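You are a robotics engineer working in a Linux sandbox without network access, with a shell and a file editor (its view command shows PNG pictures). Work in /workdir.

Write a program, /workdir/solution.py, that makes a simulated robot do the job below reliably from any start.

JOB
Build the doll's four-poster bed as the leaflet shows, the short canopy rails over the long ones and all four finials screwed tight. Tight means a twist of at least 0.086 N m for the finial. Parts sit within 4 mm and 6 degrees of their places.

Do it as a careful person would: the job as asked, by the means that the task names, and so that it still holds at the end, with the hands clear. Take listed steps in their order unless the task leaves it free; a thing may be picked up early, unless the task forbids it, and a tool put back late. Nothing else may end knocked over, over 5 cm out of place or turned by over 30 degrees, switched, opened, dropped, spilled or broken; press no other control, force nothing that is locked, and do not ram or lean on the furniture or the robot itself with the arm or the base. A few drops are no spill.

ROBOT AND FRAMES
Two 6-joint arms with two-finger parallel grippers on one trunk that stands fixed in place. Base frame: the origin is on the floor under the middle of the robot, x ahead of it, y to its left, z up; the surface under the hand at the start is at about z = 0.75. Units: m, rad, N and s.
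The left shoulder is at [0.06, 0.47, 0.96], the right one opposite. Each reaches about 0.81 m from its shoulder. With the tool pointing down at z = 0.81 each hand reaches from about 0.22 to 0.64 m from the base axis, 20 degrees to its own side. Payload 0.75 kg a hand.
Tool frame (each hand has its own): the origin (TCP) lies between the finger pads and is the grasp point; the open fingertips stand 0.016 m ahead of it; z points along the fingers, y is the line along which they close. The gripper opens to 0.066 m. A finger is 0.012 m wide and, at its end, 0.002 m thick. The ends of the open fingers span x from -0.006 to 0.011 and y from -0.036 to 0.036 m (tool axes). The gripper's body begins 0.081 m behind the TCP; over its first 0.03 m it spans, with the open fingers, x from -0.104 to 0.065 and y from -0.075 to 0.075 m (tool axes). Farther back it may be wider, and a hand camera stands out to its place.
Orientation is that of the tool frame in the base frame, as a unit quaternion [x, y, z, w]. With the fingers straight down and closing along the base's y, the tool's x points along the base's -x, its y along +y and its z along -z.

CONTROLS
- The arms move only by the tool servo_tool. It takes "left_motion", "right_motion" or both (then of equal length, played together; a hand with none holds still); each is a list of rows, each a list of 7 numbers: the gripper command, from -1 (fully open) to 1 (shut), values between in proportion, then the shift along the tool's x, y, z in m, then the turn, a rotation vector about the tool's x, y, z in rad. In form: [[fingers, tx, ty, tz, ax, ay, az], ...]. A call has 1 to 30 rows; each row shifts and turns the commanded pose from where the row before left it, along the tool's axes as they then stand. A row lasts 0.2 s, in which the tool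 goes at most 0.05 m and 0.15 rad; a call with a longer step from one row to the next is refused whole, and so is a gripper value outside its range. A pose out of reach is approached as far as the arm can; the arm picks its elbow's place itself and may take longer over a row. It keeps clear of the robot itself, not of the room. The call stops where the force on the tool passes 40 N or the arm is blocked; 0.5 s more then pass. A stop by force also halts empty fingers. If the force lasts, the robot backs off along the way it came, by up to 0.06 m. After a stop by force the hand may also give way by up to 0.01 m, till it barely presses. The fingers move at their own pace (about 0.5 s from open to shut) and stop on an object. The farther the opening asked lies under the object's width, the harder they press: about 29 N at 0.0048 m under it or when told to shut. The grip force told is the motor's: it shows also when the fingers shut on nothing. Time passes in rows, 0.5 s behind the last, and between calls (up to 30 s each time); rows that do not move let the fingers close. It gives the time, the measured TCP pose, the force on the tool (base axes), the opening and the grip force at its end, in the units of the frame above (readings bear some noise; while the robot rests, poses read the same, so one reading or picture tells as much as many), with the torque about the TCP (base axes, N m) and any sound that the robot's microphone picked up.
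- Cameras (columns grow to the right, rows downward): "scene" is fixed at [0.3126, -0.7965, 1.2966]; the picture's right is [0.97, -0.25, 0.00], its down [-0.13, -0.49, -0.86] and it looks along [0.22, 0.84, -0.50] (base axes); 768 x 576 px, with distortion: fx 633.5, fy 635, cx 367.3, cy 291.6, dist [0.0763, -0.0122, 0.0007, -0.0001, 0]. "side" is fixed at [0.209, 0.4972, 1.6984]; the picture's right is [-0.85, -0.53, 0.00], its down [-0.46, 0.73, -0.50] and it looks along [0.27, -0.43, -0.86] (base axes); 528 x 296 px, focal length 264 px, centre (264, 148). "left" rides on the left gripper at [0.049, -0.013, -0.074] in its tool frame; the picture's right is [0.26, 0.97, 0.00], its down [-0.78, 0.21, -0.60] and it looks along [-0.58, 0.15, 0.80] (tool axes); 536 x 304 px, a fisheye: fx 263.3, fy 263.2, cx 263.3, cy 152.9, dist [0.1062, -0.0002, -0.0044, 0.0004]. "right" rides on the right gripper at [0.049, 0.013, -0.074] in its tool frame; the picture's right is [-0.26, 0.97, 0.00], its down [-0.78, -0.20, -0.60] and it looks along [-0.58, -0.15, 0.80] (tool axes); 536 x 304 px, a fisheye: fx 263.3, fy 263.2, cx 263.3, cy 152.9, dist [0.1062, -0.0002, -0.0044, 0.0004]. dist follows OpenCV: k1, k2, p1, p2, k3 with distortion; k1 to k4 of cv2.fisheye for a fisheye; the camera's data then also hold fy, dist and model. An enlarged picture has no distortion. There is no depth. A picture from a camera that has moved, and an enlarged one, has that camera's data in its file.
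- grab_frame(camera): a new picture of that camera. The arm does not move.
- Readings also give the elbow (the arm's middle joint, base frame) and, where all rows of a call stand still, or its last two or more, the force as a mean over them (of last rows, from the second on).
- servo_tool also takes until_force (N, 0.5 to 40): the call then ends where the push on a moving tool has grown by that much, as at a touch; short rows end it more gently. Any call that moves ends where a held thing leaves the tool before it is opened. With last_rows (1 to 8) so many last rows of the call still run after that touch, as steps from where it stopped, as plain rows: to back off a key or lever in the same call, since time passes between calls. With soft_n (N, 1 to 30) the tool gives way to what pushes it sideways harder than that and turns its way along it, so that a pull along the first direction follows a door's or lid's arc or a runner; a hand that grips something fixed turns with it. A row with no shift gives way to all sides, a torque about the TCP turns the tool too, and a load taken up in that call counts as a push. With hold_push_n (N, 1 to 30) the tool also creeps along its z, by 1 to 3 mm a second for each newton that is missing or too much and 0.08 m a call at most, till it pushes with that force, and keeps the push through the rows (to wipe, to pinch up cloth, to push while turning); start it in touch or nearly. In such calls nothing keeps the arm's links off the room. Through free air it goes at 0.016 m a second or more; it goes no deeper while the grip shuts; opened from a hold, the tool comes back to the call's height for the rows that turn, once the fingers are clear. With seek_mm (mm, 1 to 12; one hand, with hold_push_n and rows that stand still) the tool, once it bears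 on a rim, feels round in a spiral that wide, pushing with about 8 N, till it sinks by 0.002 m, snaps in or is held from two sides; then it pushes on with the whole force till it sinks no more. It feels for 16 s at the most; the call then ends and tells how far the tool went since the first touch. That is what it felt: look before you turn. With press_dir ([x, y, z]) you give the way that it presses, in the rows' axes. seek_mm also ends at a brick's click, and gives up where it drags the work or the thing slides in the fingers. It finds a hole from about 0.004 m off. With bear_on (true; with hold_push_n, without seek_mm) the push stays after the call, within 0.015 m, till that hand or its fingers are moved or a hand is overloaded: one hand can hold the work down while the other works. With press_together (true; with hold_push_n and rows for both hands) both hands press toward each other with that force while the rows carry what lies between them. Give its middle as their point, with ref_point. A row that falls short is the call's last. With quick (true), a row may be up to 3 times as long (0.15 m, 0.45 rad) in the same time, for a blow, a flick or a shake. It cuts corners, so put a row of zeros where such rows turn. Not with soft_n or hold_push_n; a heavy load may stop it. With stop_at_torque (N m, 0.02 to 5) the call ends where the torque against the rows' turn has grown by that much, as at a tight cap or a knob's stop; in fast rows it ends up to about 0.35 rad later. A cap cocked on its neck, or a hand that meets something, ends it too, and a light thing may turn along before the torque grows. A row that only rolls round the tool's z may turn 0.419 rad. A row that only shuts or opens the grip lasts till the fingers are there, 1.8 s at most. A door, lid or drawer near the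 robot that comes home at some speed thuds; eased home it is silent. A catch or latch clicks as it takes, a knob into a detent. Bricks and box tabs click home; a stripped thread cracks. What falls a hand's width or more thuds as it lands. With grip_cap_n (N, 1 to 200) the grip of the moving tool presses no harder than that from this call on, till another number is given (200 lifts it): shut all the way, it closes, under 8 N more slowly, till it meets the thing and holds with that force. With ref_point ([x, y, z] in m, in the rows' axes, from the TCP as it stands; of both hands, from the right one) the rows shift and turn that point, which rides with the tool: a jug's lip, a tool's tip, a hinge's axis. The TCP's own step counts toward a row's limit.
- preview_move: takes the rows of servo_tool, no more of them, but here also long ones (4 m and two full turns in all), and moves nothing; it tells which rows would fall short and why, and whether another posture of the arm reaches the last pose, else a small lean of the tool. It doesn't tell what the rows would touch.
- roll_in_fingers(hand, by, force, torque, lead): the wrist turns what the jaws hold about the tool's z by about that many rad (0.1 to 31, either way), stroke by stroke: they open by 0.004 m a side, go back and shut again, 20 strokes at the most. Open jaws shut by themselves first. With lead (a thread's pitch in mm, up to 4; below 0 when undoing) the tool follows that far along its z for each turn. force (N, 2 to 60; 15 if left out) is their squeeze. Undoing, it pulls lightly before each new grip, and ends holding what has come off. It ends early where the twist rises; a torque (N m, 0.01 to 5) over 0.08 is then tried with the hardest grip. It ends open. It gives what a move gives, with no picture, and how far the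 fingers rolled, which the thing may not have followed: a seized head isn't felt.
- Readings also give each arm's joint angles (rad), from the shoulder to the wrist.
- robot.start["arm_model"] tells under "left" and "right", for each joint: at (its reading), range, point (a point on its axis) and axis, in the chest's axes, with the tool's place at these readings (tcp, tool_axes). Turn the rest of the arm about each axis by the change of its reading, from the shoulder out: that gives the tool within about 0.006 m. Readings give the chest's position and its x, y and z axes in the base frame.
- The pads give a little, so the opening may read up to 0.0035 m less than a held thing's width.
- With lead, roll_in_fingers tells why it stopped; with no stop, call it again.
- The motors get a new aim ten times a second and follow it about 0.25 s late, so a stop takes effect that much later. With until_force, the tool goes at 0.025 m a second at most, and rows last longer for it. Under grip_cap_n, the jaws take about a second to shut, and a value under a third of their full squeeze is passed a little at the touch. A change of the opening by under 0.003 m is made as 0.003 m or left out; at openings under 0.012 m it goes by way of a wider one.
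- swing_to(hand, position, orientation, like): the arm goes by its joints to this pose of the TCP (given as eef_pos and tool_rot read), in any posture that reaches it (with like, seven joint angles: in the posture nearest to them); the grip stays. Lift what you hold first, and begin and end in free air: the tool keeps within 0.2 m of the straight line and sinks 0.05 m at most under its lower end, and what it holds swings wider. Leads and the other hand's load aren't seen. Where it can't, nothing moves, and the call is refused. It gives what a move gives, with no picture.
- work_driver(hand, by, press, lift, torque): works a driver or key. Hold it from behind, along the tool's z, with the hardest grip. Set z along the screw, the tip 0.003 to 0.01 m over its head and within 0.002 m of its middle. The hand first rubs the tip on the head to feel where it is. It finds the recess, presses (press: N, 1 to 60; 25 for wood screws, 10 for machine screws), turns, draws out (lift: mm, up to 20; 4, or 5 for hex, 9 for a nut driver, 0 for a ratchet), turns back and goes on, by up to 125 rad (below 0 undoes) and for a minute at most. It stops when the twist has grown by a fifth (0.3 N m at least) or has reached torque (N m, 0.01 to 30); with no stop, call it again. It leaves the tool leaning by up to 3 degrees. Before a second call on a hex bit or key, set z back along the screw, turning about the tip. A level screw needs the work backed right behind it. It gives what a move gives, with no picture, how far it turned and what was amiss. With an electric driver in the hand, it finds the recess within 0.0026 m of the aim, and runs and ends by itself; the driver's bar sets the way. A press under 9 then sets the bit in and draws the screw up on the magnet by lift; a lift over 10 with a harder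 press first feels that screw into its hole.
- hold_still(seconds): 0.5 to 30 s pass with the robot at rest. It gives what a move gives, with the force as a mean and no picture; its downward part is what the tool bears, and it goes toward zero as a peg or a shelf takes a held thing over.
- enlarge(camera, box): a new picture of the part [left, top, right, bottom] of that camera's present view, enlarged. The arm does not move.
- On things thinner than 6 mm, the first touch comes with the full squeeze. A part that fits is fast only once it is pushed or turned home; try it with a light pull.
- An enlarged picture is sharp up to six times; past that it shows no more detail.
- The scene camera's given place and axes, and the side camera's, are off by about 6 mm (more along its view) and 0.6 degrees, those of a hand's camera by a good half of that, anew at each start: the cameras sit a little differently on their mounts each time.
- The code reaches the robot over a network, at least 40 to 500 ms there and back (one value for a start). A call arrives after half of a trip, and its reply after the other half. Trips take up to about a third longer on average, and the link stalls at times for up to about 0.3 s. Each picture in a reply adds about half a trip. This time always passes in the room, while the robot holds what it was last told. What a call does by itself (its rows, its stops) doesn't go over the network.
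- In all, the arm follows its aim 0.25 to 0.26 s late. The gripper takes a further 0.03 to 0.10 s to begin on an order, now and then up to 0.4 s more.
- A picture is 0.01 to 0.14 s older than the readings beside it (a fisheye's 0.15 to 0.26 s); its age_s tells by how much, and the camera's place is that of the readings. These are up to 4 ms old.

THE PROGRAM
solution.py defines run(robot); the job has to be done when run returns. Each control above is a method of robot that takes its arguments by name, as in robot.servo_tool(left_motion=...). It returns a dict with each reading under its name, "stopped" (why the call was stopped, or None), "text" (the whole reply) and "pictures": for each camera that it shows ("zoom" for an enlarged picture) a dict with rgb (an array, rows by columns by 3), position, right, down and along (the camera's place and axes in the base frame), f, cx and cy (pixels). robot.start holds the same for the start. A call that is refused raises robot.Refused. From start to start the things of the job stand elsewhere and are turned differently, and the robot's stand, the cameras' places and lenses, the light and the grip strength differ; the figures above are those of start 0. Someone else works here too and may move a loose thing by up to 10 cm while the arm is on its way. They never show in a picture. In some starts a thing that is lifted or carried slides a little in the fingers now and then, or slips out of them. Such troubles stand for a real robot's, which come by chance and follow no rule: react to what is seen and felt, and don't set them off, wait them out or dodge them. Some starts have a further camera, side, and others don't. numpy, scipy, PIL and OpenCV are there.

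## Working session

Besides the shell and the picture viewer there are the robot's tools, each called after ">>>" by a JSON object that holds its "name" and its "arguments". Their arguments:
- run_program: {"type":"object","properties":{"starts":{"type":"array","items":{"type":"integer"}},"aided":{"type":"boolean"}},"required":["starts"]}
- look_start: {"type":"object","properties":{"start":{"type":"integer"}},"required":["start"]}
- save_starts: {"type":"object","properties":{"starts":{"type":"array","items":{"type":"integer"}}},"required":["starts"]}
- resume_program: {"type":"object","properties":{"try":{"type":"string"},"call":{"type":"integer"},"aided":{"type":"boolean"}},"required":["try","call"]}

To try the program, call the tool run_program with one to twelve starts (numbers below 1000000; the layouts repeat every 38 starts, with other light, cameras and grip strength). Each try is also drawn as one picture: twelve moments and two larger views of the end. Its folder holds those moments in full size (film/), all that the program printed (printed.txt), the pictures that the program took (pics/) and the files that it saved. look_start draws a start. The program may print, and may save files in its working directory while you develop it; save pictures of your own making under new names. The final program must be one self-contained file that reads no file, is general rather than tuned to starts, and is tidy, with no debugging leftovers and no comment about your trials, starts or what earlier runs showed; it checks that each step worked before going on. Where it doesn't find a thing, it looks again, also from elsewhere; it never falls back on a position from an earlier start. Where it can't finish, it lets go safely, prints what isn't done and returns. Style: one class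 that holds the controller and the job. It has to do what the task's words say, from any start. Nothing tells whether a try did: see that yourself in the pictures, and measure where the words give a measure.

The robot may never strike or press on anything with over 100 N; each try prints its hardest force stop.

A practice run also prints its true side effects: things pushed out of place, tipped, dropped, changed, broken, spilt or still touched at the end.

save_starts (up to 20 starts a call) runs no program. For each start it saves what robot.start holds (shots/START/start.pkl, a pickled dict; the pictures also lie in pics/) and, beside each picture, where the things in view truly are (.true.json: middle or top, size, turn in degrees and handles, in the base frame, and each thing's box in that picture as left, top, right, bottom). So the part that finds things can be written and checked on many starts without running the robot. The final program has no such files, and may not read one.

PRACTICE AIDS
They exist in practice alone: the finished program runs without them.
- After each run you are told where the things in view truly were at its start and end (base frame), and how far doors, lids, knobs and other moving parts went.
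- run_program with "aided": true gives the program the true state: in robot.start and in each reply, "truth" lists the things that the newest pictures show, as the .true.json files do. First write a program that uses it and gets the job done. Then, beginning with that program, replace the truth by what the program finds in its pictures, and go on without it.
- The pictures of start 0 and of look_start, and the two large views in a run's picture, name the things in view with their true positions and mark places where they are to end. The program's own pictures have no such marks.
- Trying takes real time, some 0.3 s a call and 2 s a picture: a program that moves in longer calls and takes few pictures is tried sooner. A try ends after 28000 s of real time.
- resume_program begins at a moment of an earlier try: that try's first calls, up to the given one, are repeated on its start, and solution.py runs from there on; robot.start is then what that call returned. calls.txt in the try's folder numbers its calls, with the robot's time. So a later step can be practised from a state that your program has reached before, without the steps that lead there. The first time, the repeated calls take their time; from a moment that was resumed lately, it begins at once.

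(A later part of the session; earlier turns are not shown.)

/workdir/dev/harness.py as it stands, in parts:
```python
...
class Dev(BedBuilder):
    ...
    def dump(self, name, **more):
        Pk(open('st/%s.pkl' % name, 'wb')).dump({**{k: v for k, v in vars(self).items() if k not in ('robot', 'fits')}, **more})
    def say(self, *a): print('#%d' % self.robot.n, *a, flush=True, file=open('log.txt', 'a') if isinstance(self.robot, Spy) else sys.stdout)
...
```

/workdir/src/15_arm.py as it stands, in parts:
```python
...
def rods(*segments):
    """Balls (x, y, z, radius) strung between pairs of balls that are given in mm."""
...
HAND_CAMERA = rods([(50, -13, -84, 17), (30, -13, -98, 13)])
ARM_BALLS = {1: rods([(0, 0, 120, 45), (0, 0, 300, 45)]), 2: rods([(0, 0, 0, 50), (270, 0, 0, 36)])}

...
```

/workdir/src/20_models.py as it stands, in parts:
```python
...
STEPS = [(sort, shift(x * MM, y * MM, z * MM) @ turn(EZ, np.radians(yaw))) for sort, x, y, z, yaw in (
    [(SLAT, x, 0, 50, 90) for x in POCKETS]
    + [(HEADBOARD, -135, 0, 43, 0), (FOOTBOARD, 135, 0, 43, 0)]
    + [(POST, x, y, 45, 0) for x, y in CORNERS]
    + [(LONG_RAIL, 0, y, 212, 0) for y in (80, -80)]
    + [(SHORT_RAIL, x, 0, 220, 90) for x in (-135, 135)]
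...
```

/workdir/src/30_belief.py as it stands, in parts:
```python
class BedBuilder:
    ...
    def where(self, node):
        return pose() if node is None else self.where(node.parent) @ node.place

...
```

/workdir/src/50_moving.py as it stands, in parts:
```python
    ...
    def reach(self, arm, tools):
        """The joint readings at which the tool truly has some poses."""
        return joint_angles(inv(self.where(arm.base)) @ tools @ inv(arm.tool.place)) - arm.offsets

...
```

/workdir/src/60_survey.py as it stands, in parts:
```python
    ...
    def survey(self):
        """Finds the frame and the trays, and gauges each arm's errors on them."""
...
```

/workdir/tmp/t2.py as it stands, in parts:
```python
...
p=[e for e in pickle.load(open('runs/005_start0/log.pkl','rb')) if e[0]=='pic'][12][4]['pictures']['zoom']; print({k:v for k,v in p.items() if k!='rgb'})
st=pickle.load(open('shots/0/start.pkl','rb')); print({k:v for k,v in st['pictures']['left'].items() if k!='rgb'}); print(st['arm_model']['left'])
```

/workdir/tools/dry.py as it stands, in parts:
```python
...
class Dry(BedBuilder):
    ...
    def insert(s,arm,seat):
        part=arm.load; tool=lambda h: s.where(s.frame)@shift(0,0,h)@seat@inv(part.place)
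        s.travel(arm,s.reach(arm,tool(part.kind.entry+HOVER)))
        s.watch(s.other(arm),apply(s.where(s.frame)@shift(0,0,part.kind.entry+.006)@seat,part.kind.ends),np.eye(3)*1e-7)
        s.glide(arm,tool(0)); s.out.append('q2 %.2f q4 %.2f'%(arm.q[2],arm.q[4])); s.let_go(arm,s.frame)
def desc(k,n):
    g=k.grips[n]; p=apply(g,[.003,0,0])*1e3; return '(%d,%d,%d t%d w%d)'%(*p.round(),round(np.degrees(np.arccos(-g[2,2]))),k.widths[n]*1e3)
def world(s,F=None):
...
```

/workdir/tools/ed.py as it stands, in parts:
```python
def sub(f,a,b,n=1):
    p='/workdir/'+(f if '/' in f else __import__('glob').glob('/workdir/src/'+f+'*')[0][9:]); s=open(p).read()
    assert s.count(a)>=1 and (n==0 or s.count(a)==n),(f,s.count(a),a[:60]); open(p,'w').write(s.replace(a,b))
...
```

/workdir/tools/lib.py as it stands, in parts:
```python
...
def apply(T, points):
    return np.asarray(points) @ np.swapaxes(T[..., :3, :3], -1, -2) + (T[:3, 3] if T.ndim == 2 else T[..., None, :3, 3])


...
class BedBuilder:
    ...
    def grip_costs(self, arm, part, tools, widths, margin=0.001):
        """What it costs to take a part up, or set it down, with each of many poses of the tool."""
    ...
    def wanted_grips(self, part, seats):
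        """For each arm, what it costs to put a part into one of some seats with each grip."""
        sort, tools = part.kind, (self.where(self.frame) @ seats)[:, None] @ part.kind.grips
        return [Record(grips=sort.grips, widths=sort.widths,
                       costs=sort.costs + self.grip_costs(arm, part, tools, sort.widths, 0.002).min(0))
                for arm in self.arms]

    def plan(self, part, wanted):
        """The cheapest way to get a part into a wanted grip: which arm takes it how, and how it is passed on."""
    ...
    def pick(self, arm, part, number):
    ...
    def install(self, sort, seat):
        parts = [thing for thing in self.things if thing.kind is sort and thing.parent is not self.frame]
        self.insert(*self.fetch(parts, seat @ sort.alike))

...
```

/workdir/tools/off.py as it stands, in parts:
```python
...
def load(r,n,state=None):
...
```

```bash
cd /workdir && cat dev/harness.py dev/survey.py tools/dry.py tools/ed.py tools/off.py tools/ov.sh tools/mk.sh tools/mont.py
```

```text
# ================================================================ development harness
import pickle, time, io, os, sys, traceback
cv2.setNumThreads(1)
try:
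    import threadpoolctl; threadpoolctl.threadpool_limits(1)
except Exception: pass
np.set_printoptions(precision=1, suppress=True, linewidth=200)
KINDS = {k.name: k for k in [FRAME, POST, FINIAL, HEADBOARD, FOOTBOARD, SLAT, LONG_RAIL, SHORT_RAIL, ROBOT_STAND, LEAFLET] + TRAYS}
class Pk(pickle.Pickler):
    def persistent_id(self, o):
        if isinstance(o, Record) and KINDS.get(getattr(o, 'name', None)) is o: return o.name
class Un(pickle.Unpickler):
    def persistent_load(self, n): return KINDS[n]
class Spy:
    def __init__(s, robot): s.r = robot; s.start = robot.start; s.Refused = robot.Refused; s.n = 0; s.truth = {}; s.f = open('replies.pkl', 'wb'); s.last = robot.start
    def __getattr__(s, name):
        def call(**k):
            r = getattr(s.r, name)(**k); s.n += 1; s.last = r
            pickle.dump((s.n, name, k, {a: b for a, b in r.items() if a != 'pictures'}), s.f); s.f.flush()
            if r.get('truth'): s.truth = r['truth']
            if r.get('stopped'): print('  #%d STOPPED' % s.n, r['stopped'])
            for l in r['text'].split('\n'):
                if not l.startswith(('left_', 'right_', 'chest', 'clock')) and 'joints allow' not in l and name != 'enlarge': print('#%d' % s.n, 'TEXT', l[:300], file=open('log.txt', 'a'))
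            return r
        return call
class Dev(BedBuilder):
    def __init__(self, robot, state=None):
        os.makedirs('st', exist_ok=True); os.makedirs('ov', exist_ok=True)
        if state is None: super().__init__(Spy(robot))
        else:
            self.__dict__.update(Un(open(state, 'rb')).load())
            if robot is not None: self.robot = Spy(robot); self.read(robot.start)
            else: self.robot = Record(n=0, truth={})
    def dump(self, name, **more):
        Pk(open('st/%s.pkl' % name, 'wb')).dump({**{k: v for k, v in vars(self).items() if k not in ('robot', 'fits')}, **more})
    def say(self, *a): print('#%d' % self.robot.n, *a, flush=True, file=open('log.txt', 'a') if isinstance(self.robot, Spy) else sys.stdout)
    def develop(self, arm, picture):
        if isinstance(self.robot, Spy): self.dump('v%04d' % self.robot.n, shot=(arm.name, picture))
        view = super().develop(arm, picture); view.n = self.robot.n
        view.canvas = cv2.resize(picture['rgb'][..., ::-1], None, fx=2, fy=2, interpolation=cv2.INTER_CUBIC)
        m = cv2.resize((view.arm_depth < 5).astype(np.uint8), view.canvas.shape[1::-1], interpolation=cv2.INTER_NEAREST)
        cv2.drawContours(view.canvas, cv2.findContours(m, cv2.RETR_LIST, cv2.CHAIN_APPROX_NONE)[0], -1, (255, 0, 255), 1)
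        cv2.imwrite('ov/%04d.jpg' % view.n, view.canvas)
        return view
    def match(self, view, thing, *a):
        fit = super().match(view, thing, *a)
        if fit: fit.view, fit.thing = view, thing; self.__dict__.setdefault('fits', []).append(fit); del self.fits[:-40]
        return fit
    def paint(self, fit, used):
        for u, w in zip(fit.marks.pixel, fit.matched):
            c = ((0, 255, 0) if w > 0.3 else (255, 255, 0)) if used else (0, 0, 255)
            cv2.circle(fit.view.canvas, tuple(np.rint(((u + 0.5) * 2 - 0.5) * 4).astype(int)), 6, c, -1, cv2.LINE_AA, 2)
        cv2.imwrite('ov/%04d.jpg' % fit.view.n, fit.view.canvas)
        mid = adjoint(shift(*-fit.thing.kind.model.middle)) @ fit.step
        self.say('   see' if used else '   REJ', fit.view.arm.name[0], fit.thing.kind.name, fit.thing.number, 'n%d q%.2f s%.1f' % (len(fit.matched), fit.quality, fit.surprise), mid * 1e3)
    def learn(self, rates, information, pull):
        for fit in getattr(self, 'fits', []):
            if fit.information is information: self.paint(fit, True)
        super().learn(rates, information, pull)
    def observe(self, view, thing, *a, **k):
        q = super().observe(view, thing, *a, **k)
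        if q is not None and q <= CREDIBLE: self.paint(self.fits[-1], False)
        return q
    def report(self):
        sd = np.sqrt(np.diag(self.covariance)) * 1e3
        for a in self.arms: self.say(a.name, 'dq', a.offsets * 1e3, sd[a.joints.states], 'cam', twist(inv(CAMERA_MOUNTS[a.name]) @ a.camera.place) * 1e3, sd[a.camera.states], 'base', twist(shift(*-a.shoulder) @ a.base.place) * 1e3)
        for t in self.things: self.say(t.number, t.kind.name, apply(self.where(t), t.kind.model.middle) * 1e3, np.degrees(rotvec(self.where(t))), 'rel', twist(t.place) * 1e3)
def run(robot):
    d = Dev(robot); t = time.process_time()
    try: d.survey()
    except Exception: traceback.print_exc(file=sys.stdout)
    d.report(); d.dump('end'); d.say('cpu', time.process_time() - t)
# kinematic dry run of the planner on the known layouts: dry.py start...
import sys; sys.path.insert(0,'/workdir/tools')
from off import *
import json
class Fake:
    def __init__(s,st): s.start=st; s.calls=0; s.rows=0
class Dry(BedBuilder):
    def say(s,*a): pass
    def drive(s,arm,path,grip=None,**k):
        s.robot.calls+=1; s.robot.rows+=len(path)
        if grip is not None: arm.grip=arm.opening=grip
        if len(path):
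            if not ((np.array(path)>JOINT_RANGE[0]-0.09)&(np.array(path)<JOINT_RANGE[1]+0.09)).all() and s.frame: s.out.append('RANGE!')
            arm.q=arm.aim=np.array(path[-1]); s.pose_joints(arm)
    def clasp(s,arm,part,width): arm.opening=width-0.001
    def inspect(s,arm,point,things,radius=0): return [0.9]*len(things)
    def photograph(s,*a): return None
    def pick(s,arm,part,n): s.out.append('pick %s%s'%(arm.name[0],desc(part.kind,n))); super().pick(arm,part,n)
    def hand_over(s,g,t,part,n,place): s.out.append('over %s%s'%(t.name[0],desc(part.kind,n))); super().hand_over(g,t,part,n,place)
    def set_down(s,arm,part,place): s.out.append('down %s up%.0f'%((place[:2,3]*100).round(),place[2,2])); super().set_down(arm,part,place); s.reset(part,None,place,1)
    def insert(s,arm,seat):
        part=arm.load; tool=lambda h: s.where(s.frame)@shift(0,0,h)@seat@inv(part.place)
        s.travel(arm,s.reach(arm,tool(part.kind.entry+HOVER)))
        s.watch(s.other(arm),apply(s.where(s.frame)@shift(0,0,part.kind.entry+.006)@seat,part.kind.ends),np.eye(3)*1e-7)
        s.glide(arm,tool(0)); s.out.append('q2 %.2f q4 %.2f'%(arm.q[2],arm.q[4])); s.let_go(arm,s.frame)
def desc(k,n):
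    g=k.grips[n]; p=apply(g,[.003,0,0])*1e3; return '(%d,%d,%d t%d w%d)'%(*p.round(),round(np.degrees(np.arccos(-g[2,2]))),k.widths[n]*1e3)
def world(s,F=None):
    st=pickle.load(open(f'/workdir/shots/{s}/start.pkl','rb')); best={}
    for f in glob.glob(f'/workdir/shots/{s}/pics/*.true.json'):
        j=json.load(open(f)); j=j if isinstance(j,list) else j.get('things',j)
        for name in {t['name'] for t in j}:
            L=[t for t in j if t['name']==name]
            if len(L)>len(best.get(name,[])): best[name]=L
    d=Dry(Fake(st)); d.floor=TABLE; d.out=[]
    P=lambda t: shift(*t['centre'][:2],TABLE)@turn(EZ,np.radians(-abs(t['yaw']) if t['yaw']<0 else t['yaw']-180))
    d.frame=d.add_thing(FRAME,None,P(best['doll bed frame'][0]),0.1)
    d.keep_outs.append(d.add_node(None,shift(*d.frame.place[:3,3])@turn(EZ,-np.pi/2),0,kind=LEAFLET))
    for sort,name in zip(TRAYS,('long canopy rail','bed slat','doll bed headboard')):
        c=sort.contents[0][1][:2,3]; t=d.add_thing(sort,None,P(min(best[name],key=lambda t:t['centre'][0]))@shift(*-c,0),0.1); d.trays.append(t)
        for k,p in sort.contents: d.add_thing(k,t,p,0.1)
    r=np.random.default_rng(s); n=0
    while n<4:
        p=apply(t.place,[r.uniform(-.15,.15),r.uniform(-.17,-.06),0]); g=d.ground(p+0.016*np.mgrid[-1:2,-1:2,0:1].reshape(3,-1).T,d.things)
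        if np.ptp(g)<1e-3 and g[0]<.76: d.add_thing(FINIAL,None,shift(*p[:2],g[0])@turn(EZ,r.uniform(0,7))@FINIAL.rests[r.random()<.7],0.1); n+=1
    for a in d.arms: a.q=a.aim=d.resting(a); d.pose_joints(a)
    return d
if __name__=='__main__':
  verbose='-v' in sys.argv
  for s in [int(a) for a in sys.argv[1:] if a!='-v']:
    d=world(s); T=time.process_time(); tot=[]
    for k,(sort,seat) in enumerate(STEPS):
        d.out=[]; t=time.process_time(); bad=False
        try: d.insert(*d.fetch([x for x in d.things if x.kind is sort and x.parent is not d.frame],seat@sort.alike))
        except RuntimeError as e:
            d.out.append('FAIL %s'%e); part=([a.load for a in d.arms if a.load]+[x for x in d.things if x.kind is sort and x.parent is not d.frame])[0]; d.reset(part,d.frame,seat,.1)
            for a in d.arms: a.load=None; a.q=d.resting(a); d.pose_joints(a)
        tot+=d.out
        if verbose or any('FAIL' in o or '!' in o for o in d.out): print(' ',s,k,sort.name,*d.out,'%.1fs'%(time.process_time()-t))
    print(s,d.frame.place[:2,3]*1e3,'calls',d.robot.calls,'rows',d.robot.rows,'overs',sum(o[:4]=='over' for o in tot),'downs',sum(o[:4]=='down' for o in tot),'cpu %.0f'%(time.process_time()-T),flush=True)
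def sub(f,a,b,n=1):
    p='/workdir/'+(f if '/' in f else __import__('glob').glob('/workdir/src/'+f+'*')[0][9:]); s=open(p).read()
    assert s.count(a)>=1 and (n==0 or s.count(a)==n),(f,s.count(a),a[:60]); open(p,'w').write(s.replace(a,b))
def fn(f,name,new):
    "replace a whole function or method"
    import re
    p='/workdir/'+(f if '/' in f else __import__('glob').glob('/workdir/src/'+f+'*')[0][9:]); L=open(p).read().split('\n')
    i=[k for k,l in enumerate(L) if re.match(r'\s*def '+name+r'\(',l)]; assert len(i)==1,(name,i); i=i[0]
    ind=len(L[i])-len(L[i].lstrip()); j=i+1
    while j<len(L) and (not L[j].strip() or len(L[j])-len(L[j].lstrip())>ind): j+=1
    while not L[j-1].strip(): j-=1
    if L[i-1].strip().startswith('@'): i-=1
    L[i:j]=new.strip('\n').split('\n') if new else []
    if not new: del L[i-(1 if ind else 2):i]
    open(p,'w').write('\n'.join(L))
import os,sys,glob
os.environ['OMP_NUM_THREADS']='1'
sys.path.insert(0,'/workdir/tools')
from lib import *
os.makedirs('/workdir/tmp/off',exist_ok=True); os.chdir('/workdir/tmp/off')
def rundir(r): return glob.glob('/workdir/runs/%03d_start%s'%tuple([int(r.split('.')[0]),r.split('.')[1]]))[0]
def shots(r): return [int(f[-8:-4]) for f in sorted(glob.glob(rundir(r)+'/st/v*.pkl'))]
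def load(r,n,state=None):
    "state just before picture n (or another state, with the arms of that picture)"
    d=Dev(None,rundir(r)+'/st/v%04d.pkl'%n); name,pic=d.shot
    if state:
        e=Dev(None,rundir(r)+'/st/%s.pkl'%state)
        for a,b in zip(e.arms,d.arms): a.q,a.opening=b.q,b.opening; e.reset(a.tool,a.joints,pose(),np.repeat([.2,1.3],3)); e.pose_joints(a)
        d=e
    d.robot.n=n; arm=d.arms[name=='right']
    return d,d.develop(arm,pic)
def mont(files,cols=3,w=620,out='/workdir/tmp/a.png'): os.system('python3 /workdir/tools/mont.py %s %d %d %s'%(out,cols,w,' '.join(f if isinstance(f,str) else 'ov/%04d.jpg'%f for f in files)))
def replies(r):
    f=open(rundir(r)+'/replies.pkl','rb'); out={}
    while 1:
        try: e=pickle.load(f); out[e[0]]=e[1:]
        except Exception: return out
def extra(rep): return [l for l in rep['text'].split('\n') if not l.startswith(('left','right','chest','clock'))]
#!/bin/sh
# tools/ov.sh run.start cols width n n n
r=$(printf '/workdir/runs/%03d_start%s' ${1%.*} ${1#*.}); c=$2; w=$3; shift 3
cd $r/ov; python3 /workdir/tools/mont.py /workdir/tmp/a.png $c $w $(for n in "$@"; do printf '%04d.jpg ' $n; done)
#!/bin/sh
# tools/mk.sh [dev/script.py]  -> solution.py (final if no script)
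cd /workdir
if [ -n "$1" ]; then cat $(ls src/*.py | grep -v 90_run) dev/harness.py "$@" > solution.py; else cat src/*.py > solution.py; fi
cat $(ls src/*.py | grep -v 90_run) dev/harness.py > tools/lib.py
python3 -m py_compile solution.py && wc -l solution.py
import sys, cv2, numpy as np
def mont(files, out, cols=2, w=None, label=True):
    ims=[]
    for f in files:
        im=cv2.imread(f) if isinstance(f,str) else f
        if w: im=cv2.resize(im,(w,int(im.shape[0]*w/im.shape[1])),interpolation=cv2.INTER_AREA if w<im.shape[1] else cv2.INTER_CUBIC)
        if label and isinstance(f,str):
            t='/'.join(f.split('/')[-3:]).replace('/pics','')
            cv2.putText(im,t,(3,12),0,0.4,(0,255,255),1)
        ims.append(im)
    H=max(i.shape[0] for i in ims); W=max(i.shape[1] for i in ims)
    rows=(len(ims)+cols-1)//cols
    M=np.zeros((rows*H,cols*W,3),np.uint8)
    for k,i in enumerate(ims):
        M[k//cols*H:k//cols*H+i.shape[0],k%cols*W:k%cols*W+i.shape[1]]=i
    cv2.imwrite(out,M)
if __name__=="__main__":
    mont(sys.argv[4:],sys.argv[1],int(sys.argv[2]),int(sys.argv[3]) or None)
```

View /workdir/start0/pics/000_scene.png

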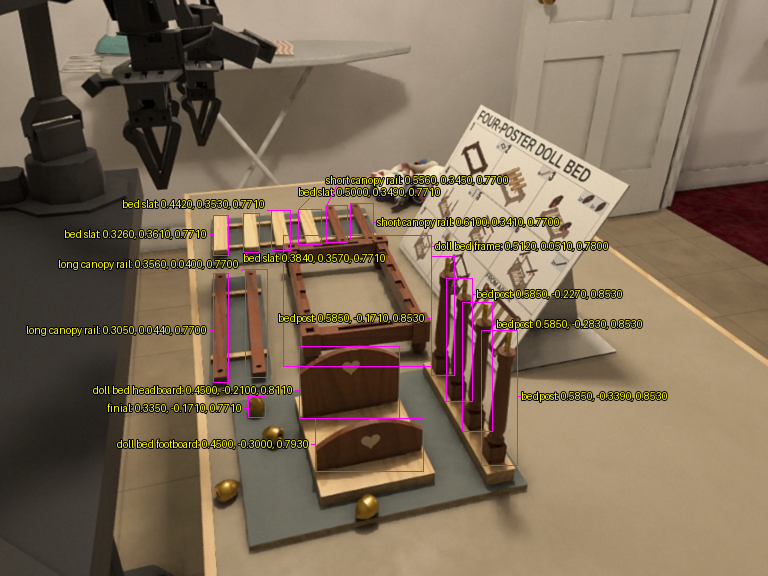

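```bash
cd /workdir && tools/mk.sh dev/survey.py && python3 tools/dry.py 0 -v
```

```text
1453 solution.py
  0 0 slat pick l(4,0,10 t40 w26) q2 1.63 q4 0.51 0.4s
  0 1 slat pick l(4,0,10 t40 w26) q2 1.42 q4 0.63 0.4s
  0 2 slat FAIL no grip brings the slat to its place 0.2s
  0 3 slat pick l(4,0,17 t20 w26) over r(-58,0,15 t40 w26) q2 1.28 q4 0.88 0.5s
  0 4 headboard pick r(0,-22,84 t60 w8) over l(0,22,84 t15 w8) q2 1.44 q4 0.95 0.6s
  0 5 footboard pick r(0,-22,47 t15 w8) q2 1.10 q4 1.09 0.2s
  0 6 post pick r(0,0,72 t50 w19) over l(0,0,160 t35 w17) q2 1.15 q4 0.88 2.0s
  0 7 post pick r(0,0,160 t20 w17) over l(0,0,72 t65 w19) q2 2.17 q4 0.84 1.1s
  0 8 post pick r(0,0,72 t35 w19) FAIL no grip brings the post to its place 0.1s
  0 9 post pick r(0,0,72 t35 w19) q2 1.62 q4 0.70 0.2s
  0 10 long rail pick r(40,0,17 t20 w18) over l(-35,-6,4 t90 w8) q2 1.39 q4 0.94 1.2s
  0 11 long rail pick l(-5,0,17 t20 w18) q2 1.06 q4 1.31 0.4s
  0 12 short rail pick l(-25,0,11 t0 w18) q2 0.91 q4 1.61 0.3s
  0 13 short rail FAIL no grip brings the short rail to its place 0.0s
  0 14 finial pick r(-10,0,11 t78 w21) FAIL no grip brings the finial to its place 2.0s
  0 15 finial pick r(-8,0,14 t55 w21) down [33.  4.] up1 pick l(0,0,19 t0 w21) q2 1.20 q4 1.52 3.2s
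  0 16 finial pick r(1,6,17 t35 w21) q2 0.86 q4 1.07 0.5s
  0 17 finial pick r(-3,1,18 t15 w21) q2 0.96 q4 1.52 0.3s
0 [512.  51.] calls 180 rows 1695 overs 5 downs 1 cpu 14
```

```bash
cd /workdir && cat > tmp/t1.py <<'EOF'
import sys; sys.path.insert(0,'/workdir/tools')
from dry import *
np.set_printoptions(precision=2)
d=world(0)
for k in (0,1,2,3,13):
    sort,seat=STEPS[k]
    parts=[x for x in d.things if x.kind is sort and x.parent is not d.frame]
    w=d.wanted_grips(parts[0],seat@sort.alike)
    print(k,sort.name,len(sort.grips),[ (np.isfinite(x.costs).sum(),x.costs.min()) for x in w])
    for p in parts:
        c=[d.grip_costs(a,p,d.where(p)@sort.grips,sort.widths) for a in d.arms]
        print('   ',d.where(p)[:3,3],[(np.isfinite(x).sum(),x.min()) for x in c], d.plan(p,w).cost)
p=parts[0];a=d.arms[0]
q=d.reach(a,d.where(p)@sort.grips)
for n in range(0,len(q),23): print(desc(sort,n),q[n])
EOF
python3 tmp/t1.py
```

```text
0 slat 498 [(np.int64(164), np.float64(2.48019259181838)), (np.int64(0), np.float64(inf))]
    [0.33 0.36 0.77] [(np.int64(201), np.float64(0.02677843087677433)), (np.int64(0), np.float64(inf))] 4.386825185972022
    [0.38 0.36 0.77] [(np.int64(200), np.float64(0.0361408862775639)), (np.int64(0), np.float64(inf))] 4.396260334870028
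    [0.44 0.35 0.77] [(np.int64(178), np.float64(0.05596518397078519)), (np.int64(0), np.float64(inf))] 4.395888569629943
    [0.5  0.35 0.77] [(np.int64(171), np.float64(0.06627216249160839)), (np.int64(0), np.float64(inf))] 4.387761692967706
1 slat 498 [(np.int64(88), np.float64(2.714678437321657)), (np.int64(0), np.float64(inf))]
    [0.33 0.36 0.77] [(np.int64(201), np.float64(0.02677843087677433)), (np.int64(0), np.float64(inf))] 4.388974622179532
    [0.38 0.36 0.77] [(np.int64(200), np.float64(0.0361408862775639)), (np.int64(0), np.float64(inf))] 4.398409771077539
    [0.44 0.35 0.77] [(np.int64(178), np.float64(0.05596518397078519)), (np.int64(0), np.float64(inf))] 4.44246900720016
    [0.5  0.35 0.77] [(np.int64(171), np.float64(0.06627216249160839)), (np.int64(0), np.float64(inf))] 4.450584110148199
2 slat 498 [(np.int64(10), np.float64(4.912577871109281)), (np.int64(0), np.float64(inf))]
    [0.33 0.36 0.77] [(np.int64(201), np.float64(0.02677843087677433)), (np.int64(0), np.float64(inf))] inf
    [0.38 0.36 0.77] [(np.int64(200), np.float64(0.0361408862775639)), (np.int64(0), np.float64(inf))] inf
    [0.44 0.35 0.77] [(np.int64(178), np.float64(0.05596518397078519)), (np.int64(0), np.float64(inf))] inf
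    [0.5  0.35 0.77] [(np.int64(171), np.float64(0.06627216249160839)), (np.int64(0), np.float64(inf))] inf
3 slat 498 [(np.int64(0), np.float64(inf)), (np.int64(2), np.float64(6.8050468756002624))]
    [0.33 0.36 0.77] [(np.int64(201), np.float64(0.02677843087677433)), (np.int64(0), np.float64(inf))] 11.746306982760519
    [0.38 0.36 0.77] [(np.int64(200), np.float64(0.0361408862775639)), (np.int64(0), np.float64(inf))] 11.761012875958325
    [0.44 0.35 0.77] [(np.int64(178), np.float64(0.05596518397078519)), (np.int64(0), np.float64(inf))] 11.838410617836454
    [0.5  0.35 0.77] [(np.int64(171), np.float64(0.06627216249160839)), (np.int64(0), np.float64(inf))] 11.780372837230916
13 short rail 510 [(np.int64(40), np.float64(4.587131441622623)), (np.int64(306), np.float64(2.56461567467239))]
    [0.56 0.34 0.77] [(np.int64(100), np.float64(0.11446250084730467)), (np.int64(0), np.float64(inf))] 8.059946326042674
    [0.61 0.34 0.77] [(np.int64(0), np.float64(inf)), (np.int64(0), np.float64(inf))] inf
(-68,0,9 t40 w18) [-0.36  0.92  1.24  0.69  1.3  -2.16]
(-63,0,14 t40 w18) [-0.36  0.91  1.23  0.69  1.31 -2.16]
(-46,0,10 t30 w18) [-0.35  0.88  1.25  0.54  1.23  1.05]
(-43,0,16 t30 w18) [-0.36  0.87  1.24  0.53  1.24  1.05]
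(-21,0,9 t40 w18) [-0.44  0.97  1.13  0.66  1.38 -2.18]
(-15,0,13 t50 w18) [-0.49  1.05  1.03  0.77  1.53 -2.22]
(6,0,8 t60 w18) [-0.56  1.23  0.8   0.88  1.72  0.92]
(10,0,13 t50 w18) [-0.54  1.12  0.92  0.75  1.59  0.92]
(31,0,8 t60 w18) [-0.6   1.3   0.65  0.87  1.79  0.96]
(19,0,8 t60 w18) [ 0.06  1.    1.31 -1.09  1.32 -0.86]
(15,0,13 t50 w18) [ 0.02  0.9   1.35 -0.95  1.21  2.17]
(46,0,9 t40 w18) [-0.09  0.85  1.37 -0.82  1.07  2.02]
(41,0,14 t40 w18) [-0.07  0.85  1.37 -0.81  1.09 -1.12]
(84,0,11 t60 w18) [-0.68  1.51  0.2   0.9   2.    1.11]
(-68,-4,4 t90 w8) [-0.5   1.07  1.74  1.91  1.45  1.89]
(-76,-4,4 t90 w8) [ 0.28  1.06  1.77 -1.99  1.44  1.29]
(-53,5,4 t90 w8) [ 0.02  1.65  0.2  -1.05  2.63  0.58]
(-27,-6,4 t90 w8) [-0.1   1.01  2.07 -2.91  1.51  1.56]
(0,-6,4 t90 w8) [-0.37  1.01  2.04  2.84  1.49 -1.55]
(28,5,4 t90 w8) [-0.38  1.63  0.2   0.71  2.8  -0.89]
(54,4,4 t90 w8) [-0.49  1.64  0.2   0.98  2.69  2.5 ]
(46,4,4 t90 w8) [-0.06  1.66  0.2  -1.29  2.32  0.39]
(69,5,4 t90 w8) [-0.16  1.65  0.2  -1.21  2.48  0.45]
```

```bash
cd /workdir && python3 - <<'EOF'
import sys; sys.path.insert(0,'tools')
from ed import *
sub('15',"rods([(0, 0, 120, 45), (0, 0, 300, 45)])","rods([(0, 0, 225, 45), (0, 0, 300, 45)])")
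import pickle
st=pickle.load(open('shots/0/start.pkl','rb'))
print([(j['range']) for j in st['arm_model']['left']['joints']] if 'joints' in st['arm_model']['left'] else st['arm_model']['left'])
EOF
tools/mk.sh dev/survey.py && python3 tools/dry.py 0 -v; (python3 tools/dry.py 1 2 3 4 5 6 7 8 9 > tmp/d1.txt 2>&1 & python3 tools/dry.py 10 11 12 13 14 15 16 17 18 19 > tmp/d2.txt 2>&1; wait; cat tmp/d1.txt tmp/d2.txt)
```

```text
{'at': [0.88087, 0.16005, 0.0, 1.45683, 0.00262, 1.53816, 0.87982], 'range': [[-3.05433, 3.05433], [-1.81514, 1.22173], [0.0, 0.0], [0.03491, 3.10669], [-3.05433, 3.05433], [-1.8326, 2.19911], [-3.05433, 3.05433]], 'point': [[0.06, 0.47, -0.0481], [0.06, 0.47, 0.0], [0.06, 0.47, 0.0], [0.1278, 0.3878, 0.2867], [0.255, 0.2337, 0.2775], [0.3186, 0.1567, 0.2729], [0.3175, 0.1576, 0.1681]], 'axis': [[0.0, 0.0, -1.0], [0.7712, 0.6365, 0.0], [0.0, 0.0, 0.0], [0.7712, 0.6365, 0.0], [-0.6359, 0.7704, 0.0461], [0.7712, 0.6366, -0.0026], [0.0106, -0.0088, 0.9999]], 'slides': [False, False, False, False, False, False, False], 'tcp': [0.3166, 0.1584, 0.0731], 'tool_axes': [[-1.0, 0.0, 0.0098], [0.0001, 1.0, 0.0088], [-0.0098, 0.0088, -0.9999]]}
1453 solution.py
  0 0 slat pick l(0,0,12 t0 w26) q2 0.88 q4 1.32 0.3s
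  0 1 slat pick l(-30,0,12 t0 w26) q2 0.79 q4 1.36 0.3s
  0 2 slat pick l(-4,0,10 t40 w26) q2 1.14 q4 0.77 1.7s
  0 3 slat pick l(-34,0,11 t30 w26) q2 0.71 q4 1.07 0.4s
  0 4 headboard pick r(0,-22,84 t60 w8) over l(0,22,84 t15 w8) q2 1.44 q4 0.95 1.1s
  0 5 footboard pick r(0,0,50 t15 w8) q2 0.98 q4 1.14 0.2s
  0 6 post pick r(0,0,160 t0 w17) over l(0,0,100 t65 w16) q2 0.94 q4 1.32 1.5s
  0 7 post pick r(0,0,100 t65 w16) q2 0.59 q4 0.49 1.1s
  0 8 post pick r(0,0,72 t35 w19) q2 0.89 q4 0.98 0.3s
  0 9 post pick r(0,0,72 t35 w19) q2 1.62 q4 0.70 0.2s
  0 10 long rail pick r(115,0,13 t50 w18) q2 0.67 q4 1.19 0.9s
  0 11 long rail pick l(-5,0,17 t20 w18) q2 1.06 q4 1.31 0.3s
  0 12 short rail pick l(-25,0,11 t0 w18) q2 0.91 q4 1.61 0.3s
  0 13 short rail pick l(-79,0,16 t30 w18) over r(27,0,11 t20 w18) q2 0.92 q4 1.37 0.7s
  0 14 finial pick r(-10,0,8 t90 w21) down [33.  1.] up-0 pick l(-8,0,14 t55 w21) q2 1.30 q4 0.88 2.9s
  0 15 finial pick r(-9,0,13 t65 w21) q2 0.69 q4 0.45 2.8s
  0 16 finial pick r(1,6,17 t35 w21) q2 0.86 q4 1.07 0.6s
  0 17 finial pick r(-3,1,18 t15 w21) q2 0.96 q4 1.52 0.3s
0 [512.  51.] calls 196 rows 2047 overs 3 downs 1 cpu 16
  1 17 finial FAIL no grip brings the finial to its place 0.1s
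1 [523. -42.] calls 209 rows 2021 overs 5 downs 2 cpu 14
  2 14 finial pick r(-10,0,8 t90 w21) down [36. -6.] up-0 FAIL the right arm finds no clear way 3.6s
2 [519. -52.] calls 203 rows 1930 overs 5 downs 2 cpu 17
3 [514. -69.] calls 203 rows 1870 overs 4 downs 1 cpu 11
  4 8 post pick r(0,0,72 t35 w19) FAIL no grip brings the post to its place 0.1s
  4 17 finial FAIL no grip brings the finial to its place 0.1s
4 [528.  53.] calls 192 rows 2006 overs 3 downs 2 cpu 12
5 [516. 106.] calls 221 rows 2383 overs 4 downs 3 cpu 19
  6 14 finial pick r(-10,0,11 t78 w21) down [35. -7.] up-0 pick l(-8,0,14 t55 w21) FAIL the left arm finds no clear way 5.7s
6 [512. -42.] calls 202 rows 1851 overs 5 downs 1 cpu 15
7 [502.  60.] calls 195 rows 2026 overs 3 downs 1 cpu 16
8 [525. 116.] calls 205 rows 2154 overs 3 downs 2 cpu 18
  9 14 finial FAIL no grip brings the finial to its place 1.9s
9 [476.   5.] calls 187 rows 1693 overs 3 downs 1 cpu 14
  10 17 finial FAIL no grip brings the finial to its place 0.1s
10 [534. -35.] calls 199 rows 1834 overs 5 downs 1 cpu 11
11 [522. -56.] calls 210 rows 2026 overs 4 downs 2 cpu 15
12 [501. -52.] calls 196 rows 1952 overs 4 downs 0 cpu 11
13 [531.  72.] calls 219 rows 2053 overs 4 downs 3 cpu 15
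14 [524.  95.] calls 220 rows 2274 overs 4 downs 3 cpu 15
  15 16 finial FAIL no grip brings the finial to its place 0.1s
  15 17 finial FAIL no grip brings the finial to its place 0.1s
15 [517. -43.] calls 192 rows 1860 overs 5 downs 1 cpu 14
16 [520. -91.] calls 198 rows 1925 overs 4 downs 0 cpu 9
  17 3 slat pick l(-36,0,16 t30 w26) over r(52,0,12 t20 w26) RANGE! RANGE! RANGE! RANGE! FAIL no grip brings the slat to its place 1.3s
  17 8 post pick r(0,0,72 t35 w19) FAIL no grip brings the post to its place 0.1s
  17 17 finial FAIL no grip brings the finial to its place 0.1s
17 [574.  -3.] calls 178 rows 1905 overs 4 downs 0 cpu 8
18 [520. -53.] calls 192 rows 1897 overs 4 downs 0 cpu 10
19 [514. -12.] calls 202 rows 2025 overs 4 downs 1 cpu 13
```

```bash
cd /workdir && cat > dev/job.py <<'EOF'
def run(robot):
    import json
    cfg = json.load(open('/workdir/dev/cfg.json')); t = time.process_time()
    d = Dev(robot, cfg.get('state'))
    try:
        if not cfg.get('state'): d.survey()
        for k in cfg['steps']:
            d.dump('step%02d' % k); d.say('=== STEP', k, STEPS[k][0].name, 'cpu %.0f' % (time.process_time() - t), time.strftime('%X'))
            d.install(*STEPS[k])
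    except Exception: traceback.print_exc(file=sys.stdout)
    d.report(); d.dump('end'); d.say('cpu', time.process_time() - t)
EOF
echo '{"steps":[0,1,2,3,4,5,6,7,8,9,10,11,12,13]}' > dev/cfg.json
python3 - <<'EOF'
import sys; sys.path.insert(0,'tools')
from ed import *
sub('dev/harness.py',"    def report(self):","""    def pick(self, arm, part, n): self.say('pick', arm.name, part.number, desc(part.kind, n)); super().pick(arm, part, n)
    def hand_over(self, g, t, part, n, place): self.say('over', t.name, desc(part.kind, n), place[:3, 3] * 1e3); super().hand_over(g, t, part, n, place)
    def clasp(self, arm, part, width):
        try: super().clasp(arm, part, width)
        finally: self.say('clasp', arm.name, 'opening %.1f of %.1f' % (arm.opening * 1e3, width * 1e3))
    def report(self):""")
sub('dev/harness.py',"class Dev(","""def desc(k, n):
    g = k.grips[n]; p = apply(g, [.003, 0, 0]) * 1e3; return '(%d,%d,%d t%d w%d)' % (*p.round(), round(np.degrees(np.arccos(-g[2, 2]))), k.widths[n] * 1e3)
class Dev(""")
EOF
tools/mk.sh dev/job.py
```

```text
1466 solution.py
```

>>> {"name": "run_program", "arguments": {"starts": [0,9], "aided": true}}

```text
start 0: the program ran to its end; ended at 995 s after 574 calls; force stops 0; side effects: none; picture: runs/011_start0/film.png
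truly, at the start (base frame, m): doll bed frame middle [0.512, 0.051, 0.78], turned -94.0 degrees; bed slat middle [0.326, 0.361, 0.771], turned -94.0 degrees; bed slat middle [0.384, 0.357, 0.771], turned -94.0 degrees; bed slat middle [0.442, 0.353, 0.771], turned -94.0 degrees; bed slat middle [0.5, 0.349, 0.771], turned -94.0 degrees; doll bed headboard middle [0.45, -0.21, 0.811], turned -90.0 degrees; doll bed footboard middle [0.45, -0.3, 0.793], turned -90.0 degrees; bedpost middle [0.585, -0.171, 0.853], turned -90.0 degrees; bedpost middle [0.585, -0.227, 0.853], turned -90.0 degrees; bedpost middle [0.585, -0.283, 0.853], turned -90.0 degrees; bedpost middle [0.585, -0.339, 0.853], turned -90.0 degrees; long canopy rail middle [0.305, 0.044, 0.77], turned -94.0 degrees; short canopy rail middle [0.556, 0.345, 0.77], turned -94.0 degrees; long canopy rail middle [0.356, 0.04, 0.77], turned -94.0 degrees; short canopy rail middle [0.61, 0.341, 0.77], turned -94.0 degrees; finial middle [0.335, -0.171, 0.771], turned -90.0 degrees
truly, at the end (base frame, m): doll bed frame middle [0.515, 0.049, 0.78], turned -94.0 degrees; bed slat middle [0.513, 0.02, 0.805], turned 176.0 degrees; bed slat middle [0.521, 0.136, 0.805], turned -4.0 degrees; bed slat middle [0.517, 0.078, 0.805], turned -4.0 degrees; bed slat middle [0.51, -0.037, 0.805], turned -4.0 degrees; doll bed headboard middle [0.524, 0.184, 0.845], turned 86.0 degrees; doll bed footboard middle [0.506, -0.085, 0.827], turned -94.0 degrees; bedpost middle [0.43, -0.08, 0.888], turned -4.0 degrees; bedpost middle [0.649, -0.163, 0.763], turned 55.0 degrees; bedpost middle [0.447, 0.189, 0.888], turned -94.0 degrees; bedpost middle [0.637, 0.081, 0.76], turned -148.0 degrees; long canopy rail middle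 [0.442, 0.054, 0.962], turned -94.0 degrees; short canopy rail middle [0.516, 0.185, 0.933], turned -3.0 degrees; long canopy rail middle [0.563, 0.03, 0.898], turned -94.0 degrees; short canopy rail middle [0.51, -0.084, 0.951], turned 176.0 degrees; finial middle [0.335, -0.171, 0.771], turned -90.0 degrees

start 9: the program ran to its end; ended at 784 s after 419 calls; force stops 0; side effects: dollbed post0 is still touched; picture: runs/011_start9/film.png
truly, at the start (base frame, m): doll bed frame middle [0.476, 0.005, 0.78], turned 81.0 degrees; bed slat middle [0.271, 0.295, 0.771], turned -90.0 degrees; bed slat middle [0.329, 0.295, 0.771], turned -90.0 degrees; bed slat middle [0.387, 0.295, 0.771], turned -90.0 degrees; bed slat middle [0.445, 0.295, 0.771], turned -90.0 degrees; doll bed headboard middle [0.406, -0.261, 0.811], turned -88.0 degrees; doll bed footboard middle [0.409, -0.351, 0.793], turned -88.0 degrees; bedpost middle [0.539, -0.218, 0.853], turned -88.0 degrees; bedpost middle [0.541, -0.274, 0.853], turned -88.0 degrees; bedpost middle [0.543, -0.33, 0.853], turned -88.0 degrees; bedpost middle [0.545, -0.386, 0.853], turned -88.0 degrees; long canopy rail middle [0.267, 0.0, 0.77], turned -90.0 degrees; short canopy rail middle [0.501, 0.295, 0.77], turned -90.0 degrees; long canopy rail middle [0.319, 0.0, 0.77], turned -90.0 degrees; short canopy rail middle [0.555, 0.295, 0.77], turned -90.0 degrees; finial middle [0.311, -0.17, 0.76], turned 83.0 degrees
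truly, at the end (base frame, m): doll bed frame middle [0.476, 0.004, 0.78], turned 82.0 degrees; bed slat middle [0.473, -0.025, 0.805], turned 172.0 degrees; bed slat middle [0.489, 0.09, 0.805], turned -8.0 degrees; bed slat middle [0.481, 0.032, 0.805], turned -8.0 degrees; bed slat middle [0.446, -0.083, 0.787], turned -26.0 degrees; doll bed headboard middle [0.496, 0.137, 0.845], turned 82.0 degrees; doll bed footboard middle [0.457, -0.13, 0.827], turned -98.0 degrees; bedpost middle [0.527, -0.168, 0.9], turned -17.0 degrees; bedpost middle [0.541, -0.274, 0.853], turned -88.0 degrees; bedpost middle [0.417, 0.149, 0.887], turned -98.0 degrees; bedpost middle [0.575, 0.126, 0.887], turned -101.0 degrees; long canopy rail middle [0.267, 0.0, 0.77], turned -90.0 degrees; short canopy rail middle [0.501, 0.295, 0.77], turned -90.0 degrees; long canopy rail middle [0.319, 0.0, 0.77], turned -90.0 degrees; short canopy rail middle [0.555, 0.295, 0.77], turned -90.0 degrees; finial middle [0.311, -0.17, 0.76], turned 83.0 degrees
Traceback (most recent call last):
  File "solution.py", line 1464, in run
    d.install(*STEPS[k])
    ~~~~~~~~~^^^^^^^^^^^
  File "solution.py", line 1374, in install
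    self.insert(*self.fetch(parts, seat @ sort.alike))
                 ~~~~~~~~~~^^^^^^^^^^^^^^^^^^^^^^^^^^
  File "solution.py", line 1301, in fetch
    self.pick(plan.arm, part, plan.given)
    ~~~~~~~~~^^^^^^^^^^^^^^^^^^^^^^^^^^^^
  File "solution.py", line 1447, in pick
    def pick(self, arm, part, n): self.say('pick', arm.name, part.number, desc(part.kind, n)); super().pick(arm, part, n)
                                                                                               ~~~~~~~~~~~~^^^^^^^^^^^^^^
  File "solution.py", line 1258, in pick
    self.travel(arm, start, WIDEST if self.clearance(arm, start, WIDEST) > 0.006 else width + PLAY)
    ~~~~~~~~~~~^^^^^^^^^^^^^^^^^^^^^^^^^^^^^^^^^^^^^^^^^^^^^^^^^^^^^^^^^^^^^^^^^^^^^^^^^^^^^^^^^^^^
  File "solution.py", line 1007, in travel
    raise RuntimeError(f'the {arm.name} arm finds no clear way')
RuntimeError: the right arm finds no clear way
```

```bash
cd /workdir && sed -n '/STEP 0/,/STEP 10/p' runs/011_start0/log.txt | grep -v "   see" | cut -c1-150 | tr -d '\n' | sed 's/#/\n#/g' | tr -s ' ' | cut -c1-140
```

```text
#69 === STEP 0 slat cpu 10 05:52:15
#69 pick left 16 (0,0,12 t0 w26)
#75 clasp left opening 24.9 of 26.0
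#86 above [[ 0.1 -1.7 10. ] [-0.6 -1.8 8.8]] [1. 2.3 1.3]
#87 down [[ 0. -0.8 2.4] [-0.3 -0.8 2.4]]
#88 home [[ 0.1 1.9 -1.2] [ 0.4 1.9 0.4]]
#90 seen [[-0.2 0.6 0.1] [-0.1 0.6 -0. ]]
#96 left [[-0.1 0.5 0.2] [ 0.3 0.5 0.1]] [ 1.6 0.5 -3. ]
#96 === STEP 1 slat cpu 12 05:52:58
#96 pick left 17 (-30,0,12 t0 w26)
#103 clasp left opening 24.9 of 26.0
#117 above [[0.7 0.9 8.3] [1. 0.9 9.1]] [1. 1.3 1.2]
#118 down [[0.6 0.7 4.9] [0.7 0.7 4.9]]
#120 stuck [[ 2.4 0.4 2.5] [-0. 0.4 3.3]]
#126 above [[-1.6 1.3 16.7] [ 0.9 1.3 19.2]] [1.7 1.9 2.2]
#127 down [[ 0.7 0.2 -0.3] [ 0.4 0.2 0.6]]
#128 home [[ 1.1 0.7 -0.3] [ 0.9 0.7 0.7]]
#130 seen [[ 0.2 1.5 -0.1] [-0.1 1.5 -0.4]]
#136 left [[ 0.3 0.5 -0.2] [ 0.7 0.5 0.3]] [-4.3 -3.4 -2.1]
#136 === STEP 2 slat cpu 15 05:54:04
#136 pick left 15 (4,0,10 t40 w26)
#143 clasp left opening 24.8 of 26.0
#155 above [[-2.3 -0.7 8.5] [-2.2 -0.7 8.5]] [1. 2. 1.5]
#156 down [[0.8 1.9 5.6] [1.6 1.9 5.3]]
#158 stuck [[0.3 1.1 5.6] [0.8 1.1 5.4]]
#163 above [[-0.9 0.1 9.7] [ 0.2 0.1 7.7]] [17.6 6.2 28. ]
#164 down [[ 3.8 -0. 6.2] [ 2.8 -0. 4.5]]
#166 stuck [[3.8 0.1 5.9] [2.3 0.1 7.2]]
#171 above [[ 0.2 0.4 15. ] [ 0.7 0.4 13.9]] [1. 2.9 1.9]
#172 down [[2.8 1.9 6.5] [2.1 1.9 5. ]]
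#174 stuck [[-1.1 8.3 -0.3] [10.8 8.9 7.6]]
#179 above [[ 0.9 -7.7 16.2] [-12. -6.9 7.3]] [1.7 3.4 2.4]
#180 down [[3. 0.5 5.7] [2.4 0.5 5.1]]
#182 REJ r slat 15 n92 q0.41 s2.1 [ -9.4 1.2 -1.3 -55.1 -33.3 41.8]
#182 stuck [[3.2 0.9 5.6] [2.7 0.9 5.2]]
#184 home [[-0.2 0.8 -0. ] [ 0.3 0.8 -0.2]]
#186 seen [[ 0.3 0.4 -0. ] [ 0.4 0.4 -0. ]]
#192 left [[ 0.4 0.5 0.1] [ 0.3 0.5 -0.3]] [-9.7 2.4 -0.7]
#192 === STEP 3 slat cpu 19 05:55:39
#192 pick left 18 (-34,0,11 t30 w26)
#199 clasp left opening 24.9 of 26.0
#208 REJ r slat 18 n110 q0.46 s1.4 [ -1.1 0.6 1.7 38.1 -77.8 80.7]
#213 above [[-0.7 -1.3 8.7] [ 0. -1.3 9.2]] [1.2 3.2 3. ]
#214 down [[-0.3 -0.2 0.1] [ 0. -0.2 0.3]]
#215 home [[ 0.3 0.4 -0.1] [-0. 0.4 0.4]]
#217 seen [[ 1.4 -0.1 1.2] [ 1.2 -0.1 1.4]]
#223 left [[ 0.1 0.6 -0.1] [-0.2 0.6 0. ]] [ 9.4 -0.7 2.6]
#223 === STEP 4 headboard cpu 21 05:56:45
#223 pick right 22 (0,-22,84 t60 w8)
#230 clasp right opening 7.3 of 8.0
#232 over left (0,22,84 t15 w8) [ 434.9 39.4 1057.6]
#241 clasp left opening 7.3 of 8.0
#253 above [[ 1.1 1.4 17. ]] [1.2 2. 2.1]
#254 down [[-0. -0.2 7.9]]
#255 home [[ 0. 0.8 -0.3]]
#256 REJ r headboard 22 n190 q0.54 s0.2 [ 0.5 0.5 -0.8 -1.5 2.5 3.5]
#256 seen [[-0.2 -0.1 -0.3]]
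#260 left [[0.2 0.3 0. ]] [-5.7 0.1 -3.9]
#260 === STEP 5 footboard cpu 24 05:58:10
#260 pick right 23 (0,0,50 t15 w8)
#267 clasp right opening 7.1 of 8.0
#273 REJ l footboard 23 n334 q0.48 s1.7 [-2.8 2. -5.1 24.8 99.6 13.7]
#275 REJ l footboard 23 n291 q0.45 s2.1 [ -3.8 2.2 -8. -1.5 -85.5 -23.8]
#276 above [[-0.3 -0.2 15.8]] [6.5 1.7 6.9]
#277 down [[-1. 0.6 13.5]]
#278 REJ l footboard 23 n276 q0.19 s1.7 [ -3.2 0.7 -3.7 -49.9 68.3 84.5]
#278 stuck [[-1. 0.6 13.5]]
#282 above [[ 2.3 -2.4 22.2]] [ 9.3 4.8 17.4]
#283 down [[-0.6 -0. 13.4]]
#284 REJ l footboard 23 n318 q0.47 s1.4 [-3.4 2.7 -0.3 11.4 34.3 64.8]
#284 stuck [[-0.6 -0. 13.4]]
#288 above [[ 0.9 1. 14.3]] [2. 1.7 2.1]
#289 down [[-0.7 1.7 13. ]]
#290 REJ l footboard 23 n300 q0.33 s1.5 [-5. 0. 1.3 7.4 45. 73.8]
#290 stuck [[-0.7 1.7 13. ]]
#293 REJ l footboard 23 n313 q0.37 s2.6 [ -6.4 1.2 -7.9 10.3 -136. -8.4]
#294 above [[ 0.2 -2.3 16.2]] [2.4 1.5 2.8]
#295 down [[ 0.1 0.3 11.6]]
#296 REJ l footboard 23 n296 q0.34 s1.3 [-4.1 -0.4 0.6 17.5 31.6 84.1]
#296 stuck [[ 0.1 0.3 11.6]]
#298 home [[ 0. -0.5 -0.2]]
#299 seen [[ 0.1 -0.6 -0. ]]
#303 left [[ 0. -0.7 -0.2]] [-9.2 -0.5 3.3]
#303 === STEP 6 post cpu 27 05:59:31
#303 pick right 27 (0,0,72 t50 w19)
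#309 clasp right opening 17.8 of 19.0
#311 over left (0,0,160 t20 w17) [341.9 -45.6 875. ]
#318 clasp left opening 15.1 of 17.0
#331 above [[ 6.4 1.5 20.7]] [ 2.8 3.5 12.9]
#332 down [[ 2.5 1.7 14.2]]
#333 stuck [[-0.8 0.3 13.9]]
#337 above [[ 4. 0.7 21.1]] [ 3. 3.3 14.2]
#338 down [[ 1.3 1. 13.4]]
#339 stuck [[-3.9 -0.5 13.4]]
#343 above [[ 5.7 3.3 16.3]] [3.5 4.2 7.3]
#344 down [[-0.4 1.2 11. ]]
#345 home [[-0.5 3.8 6.9]]
#346 seen [[-7.5 -2.3 13. ]]
#349 REJ r post 27 n159 q0.15 s2.5 [ -4.9 -7.9 -8.8 -10.3 -13.2 31.2]
#350 REJ l post 27 n180 q0.24 s1.2 [ -0.5 2.8 -1.2 -73.3 51.7 13.1]
#350 left [[-7.5 -2.3 13. ]] [ 53.5 48. -11.8]
#350 === STEP 7 post cpu 31 06:01:13
#350 pick right 26 (0,0,100 t65 w16)
#356 clasp right opening 15.4 of 16.9
#367 above [[ 2. 0.8 15.8]] [1.2 2.7 4.2]
#368 down [[-0.7 0.7 9.7]]
#369 home [[-1. -0.1 -1.2]]
#370 seen [[-0. -0.2 -0.6]]
#374 left [[-2.1 1.7 -3. ]] [30.3 37. -4.4]
#374 === STEP 8 post cpu 33 06:02:11
#374 pick right 25 (0,0,72 t35 w19)
#380 clasp right opening 18.1 of 19.0
#389 above [[-5. -3.1 18.9]] [7.1 4.3 7.8]
#390 down [[-0.2 -0.6 13.1]]
#391 stuck [[ 5.5 2. 10.9]]
#395 above [[-4.8 5.9 24.5]] [7.8 4.2 9.3]
#396 down [[-1.7 0. 13.7]]
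#397 stuck [[ 3.1 -0.7 13.1]]
#401 above [[-4.7 -1.8 21.9]] [6.6 4. 9.2]
#402 down [[-2.5 1.4 15. ]]
#403 stuck [[ 3.3 3.6 13.1]]
#407 above [[-5.4 -1.1 22. ]] [6.9 3.6 9. ]
#408 down [[-2.7 1.8 16.6]]
#409 stuck [[ 2.6 3.7 15.4]]
#411 home [[-0.1 5.8 9.7]]
#412 seen [[ 3.2 -1. 12.9]]
#415 REJ l post 25 n141 q0.37 s4.5 [ 4.8 -19.5 5.1 5.8 -197. 44.7]
#416 REJ r post 25 n190 q0.33 s1.5 [ -2. -4.1 1. -108.2 9.7 19.2]
#416 left [[ 3.2 -1. 12.9]] [-54.8 -46.2 -40.2]
#416 === STEP 9 post cpu 36 06:03:35
#416 pick right 24 (0,0,72 t35 w19)
#421 clasp right opening 17.4 of 19.0
#431 above [[ 0.8 1.1 19.3]] [0.9 0.9 1.3]
#432 down [[-0.9 -0.6 8.9]]
#433 home [[-1.4 -0.2 -1.9]]
#434 seen [[ 0.2 1.2 -0.8]]
#438 left [[-2.7 0.3 -2.1]] [33.2 -6.1 -1. ]
#438 === STEP 10 long rail cpu 38 06:04:23
```

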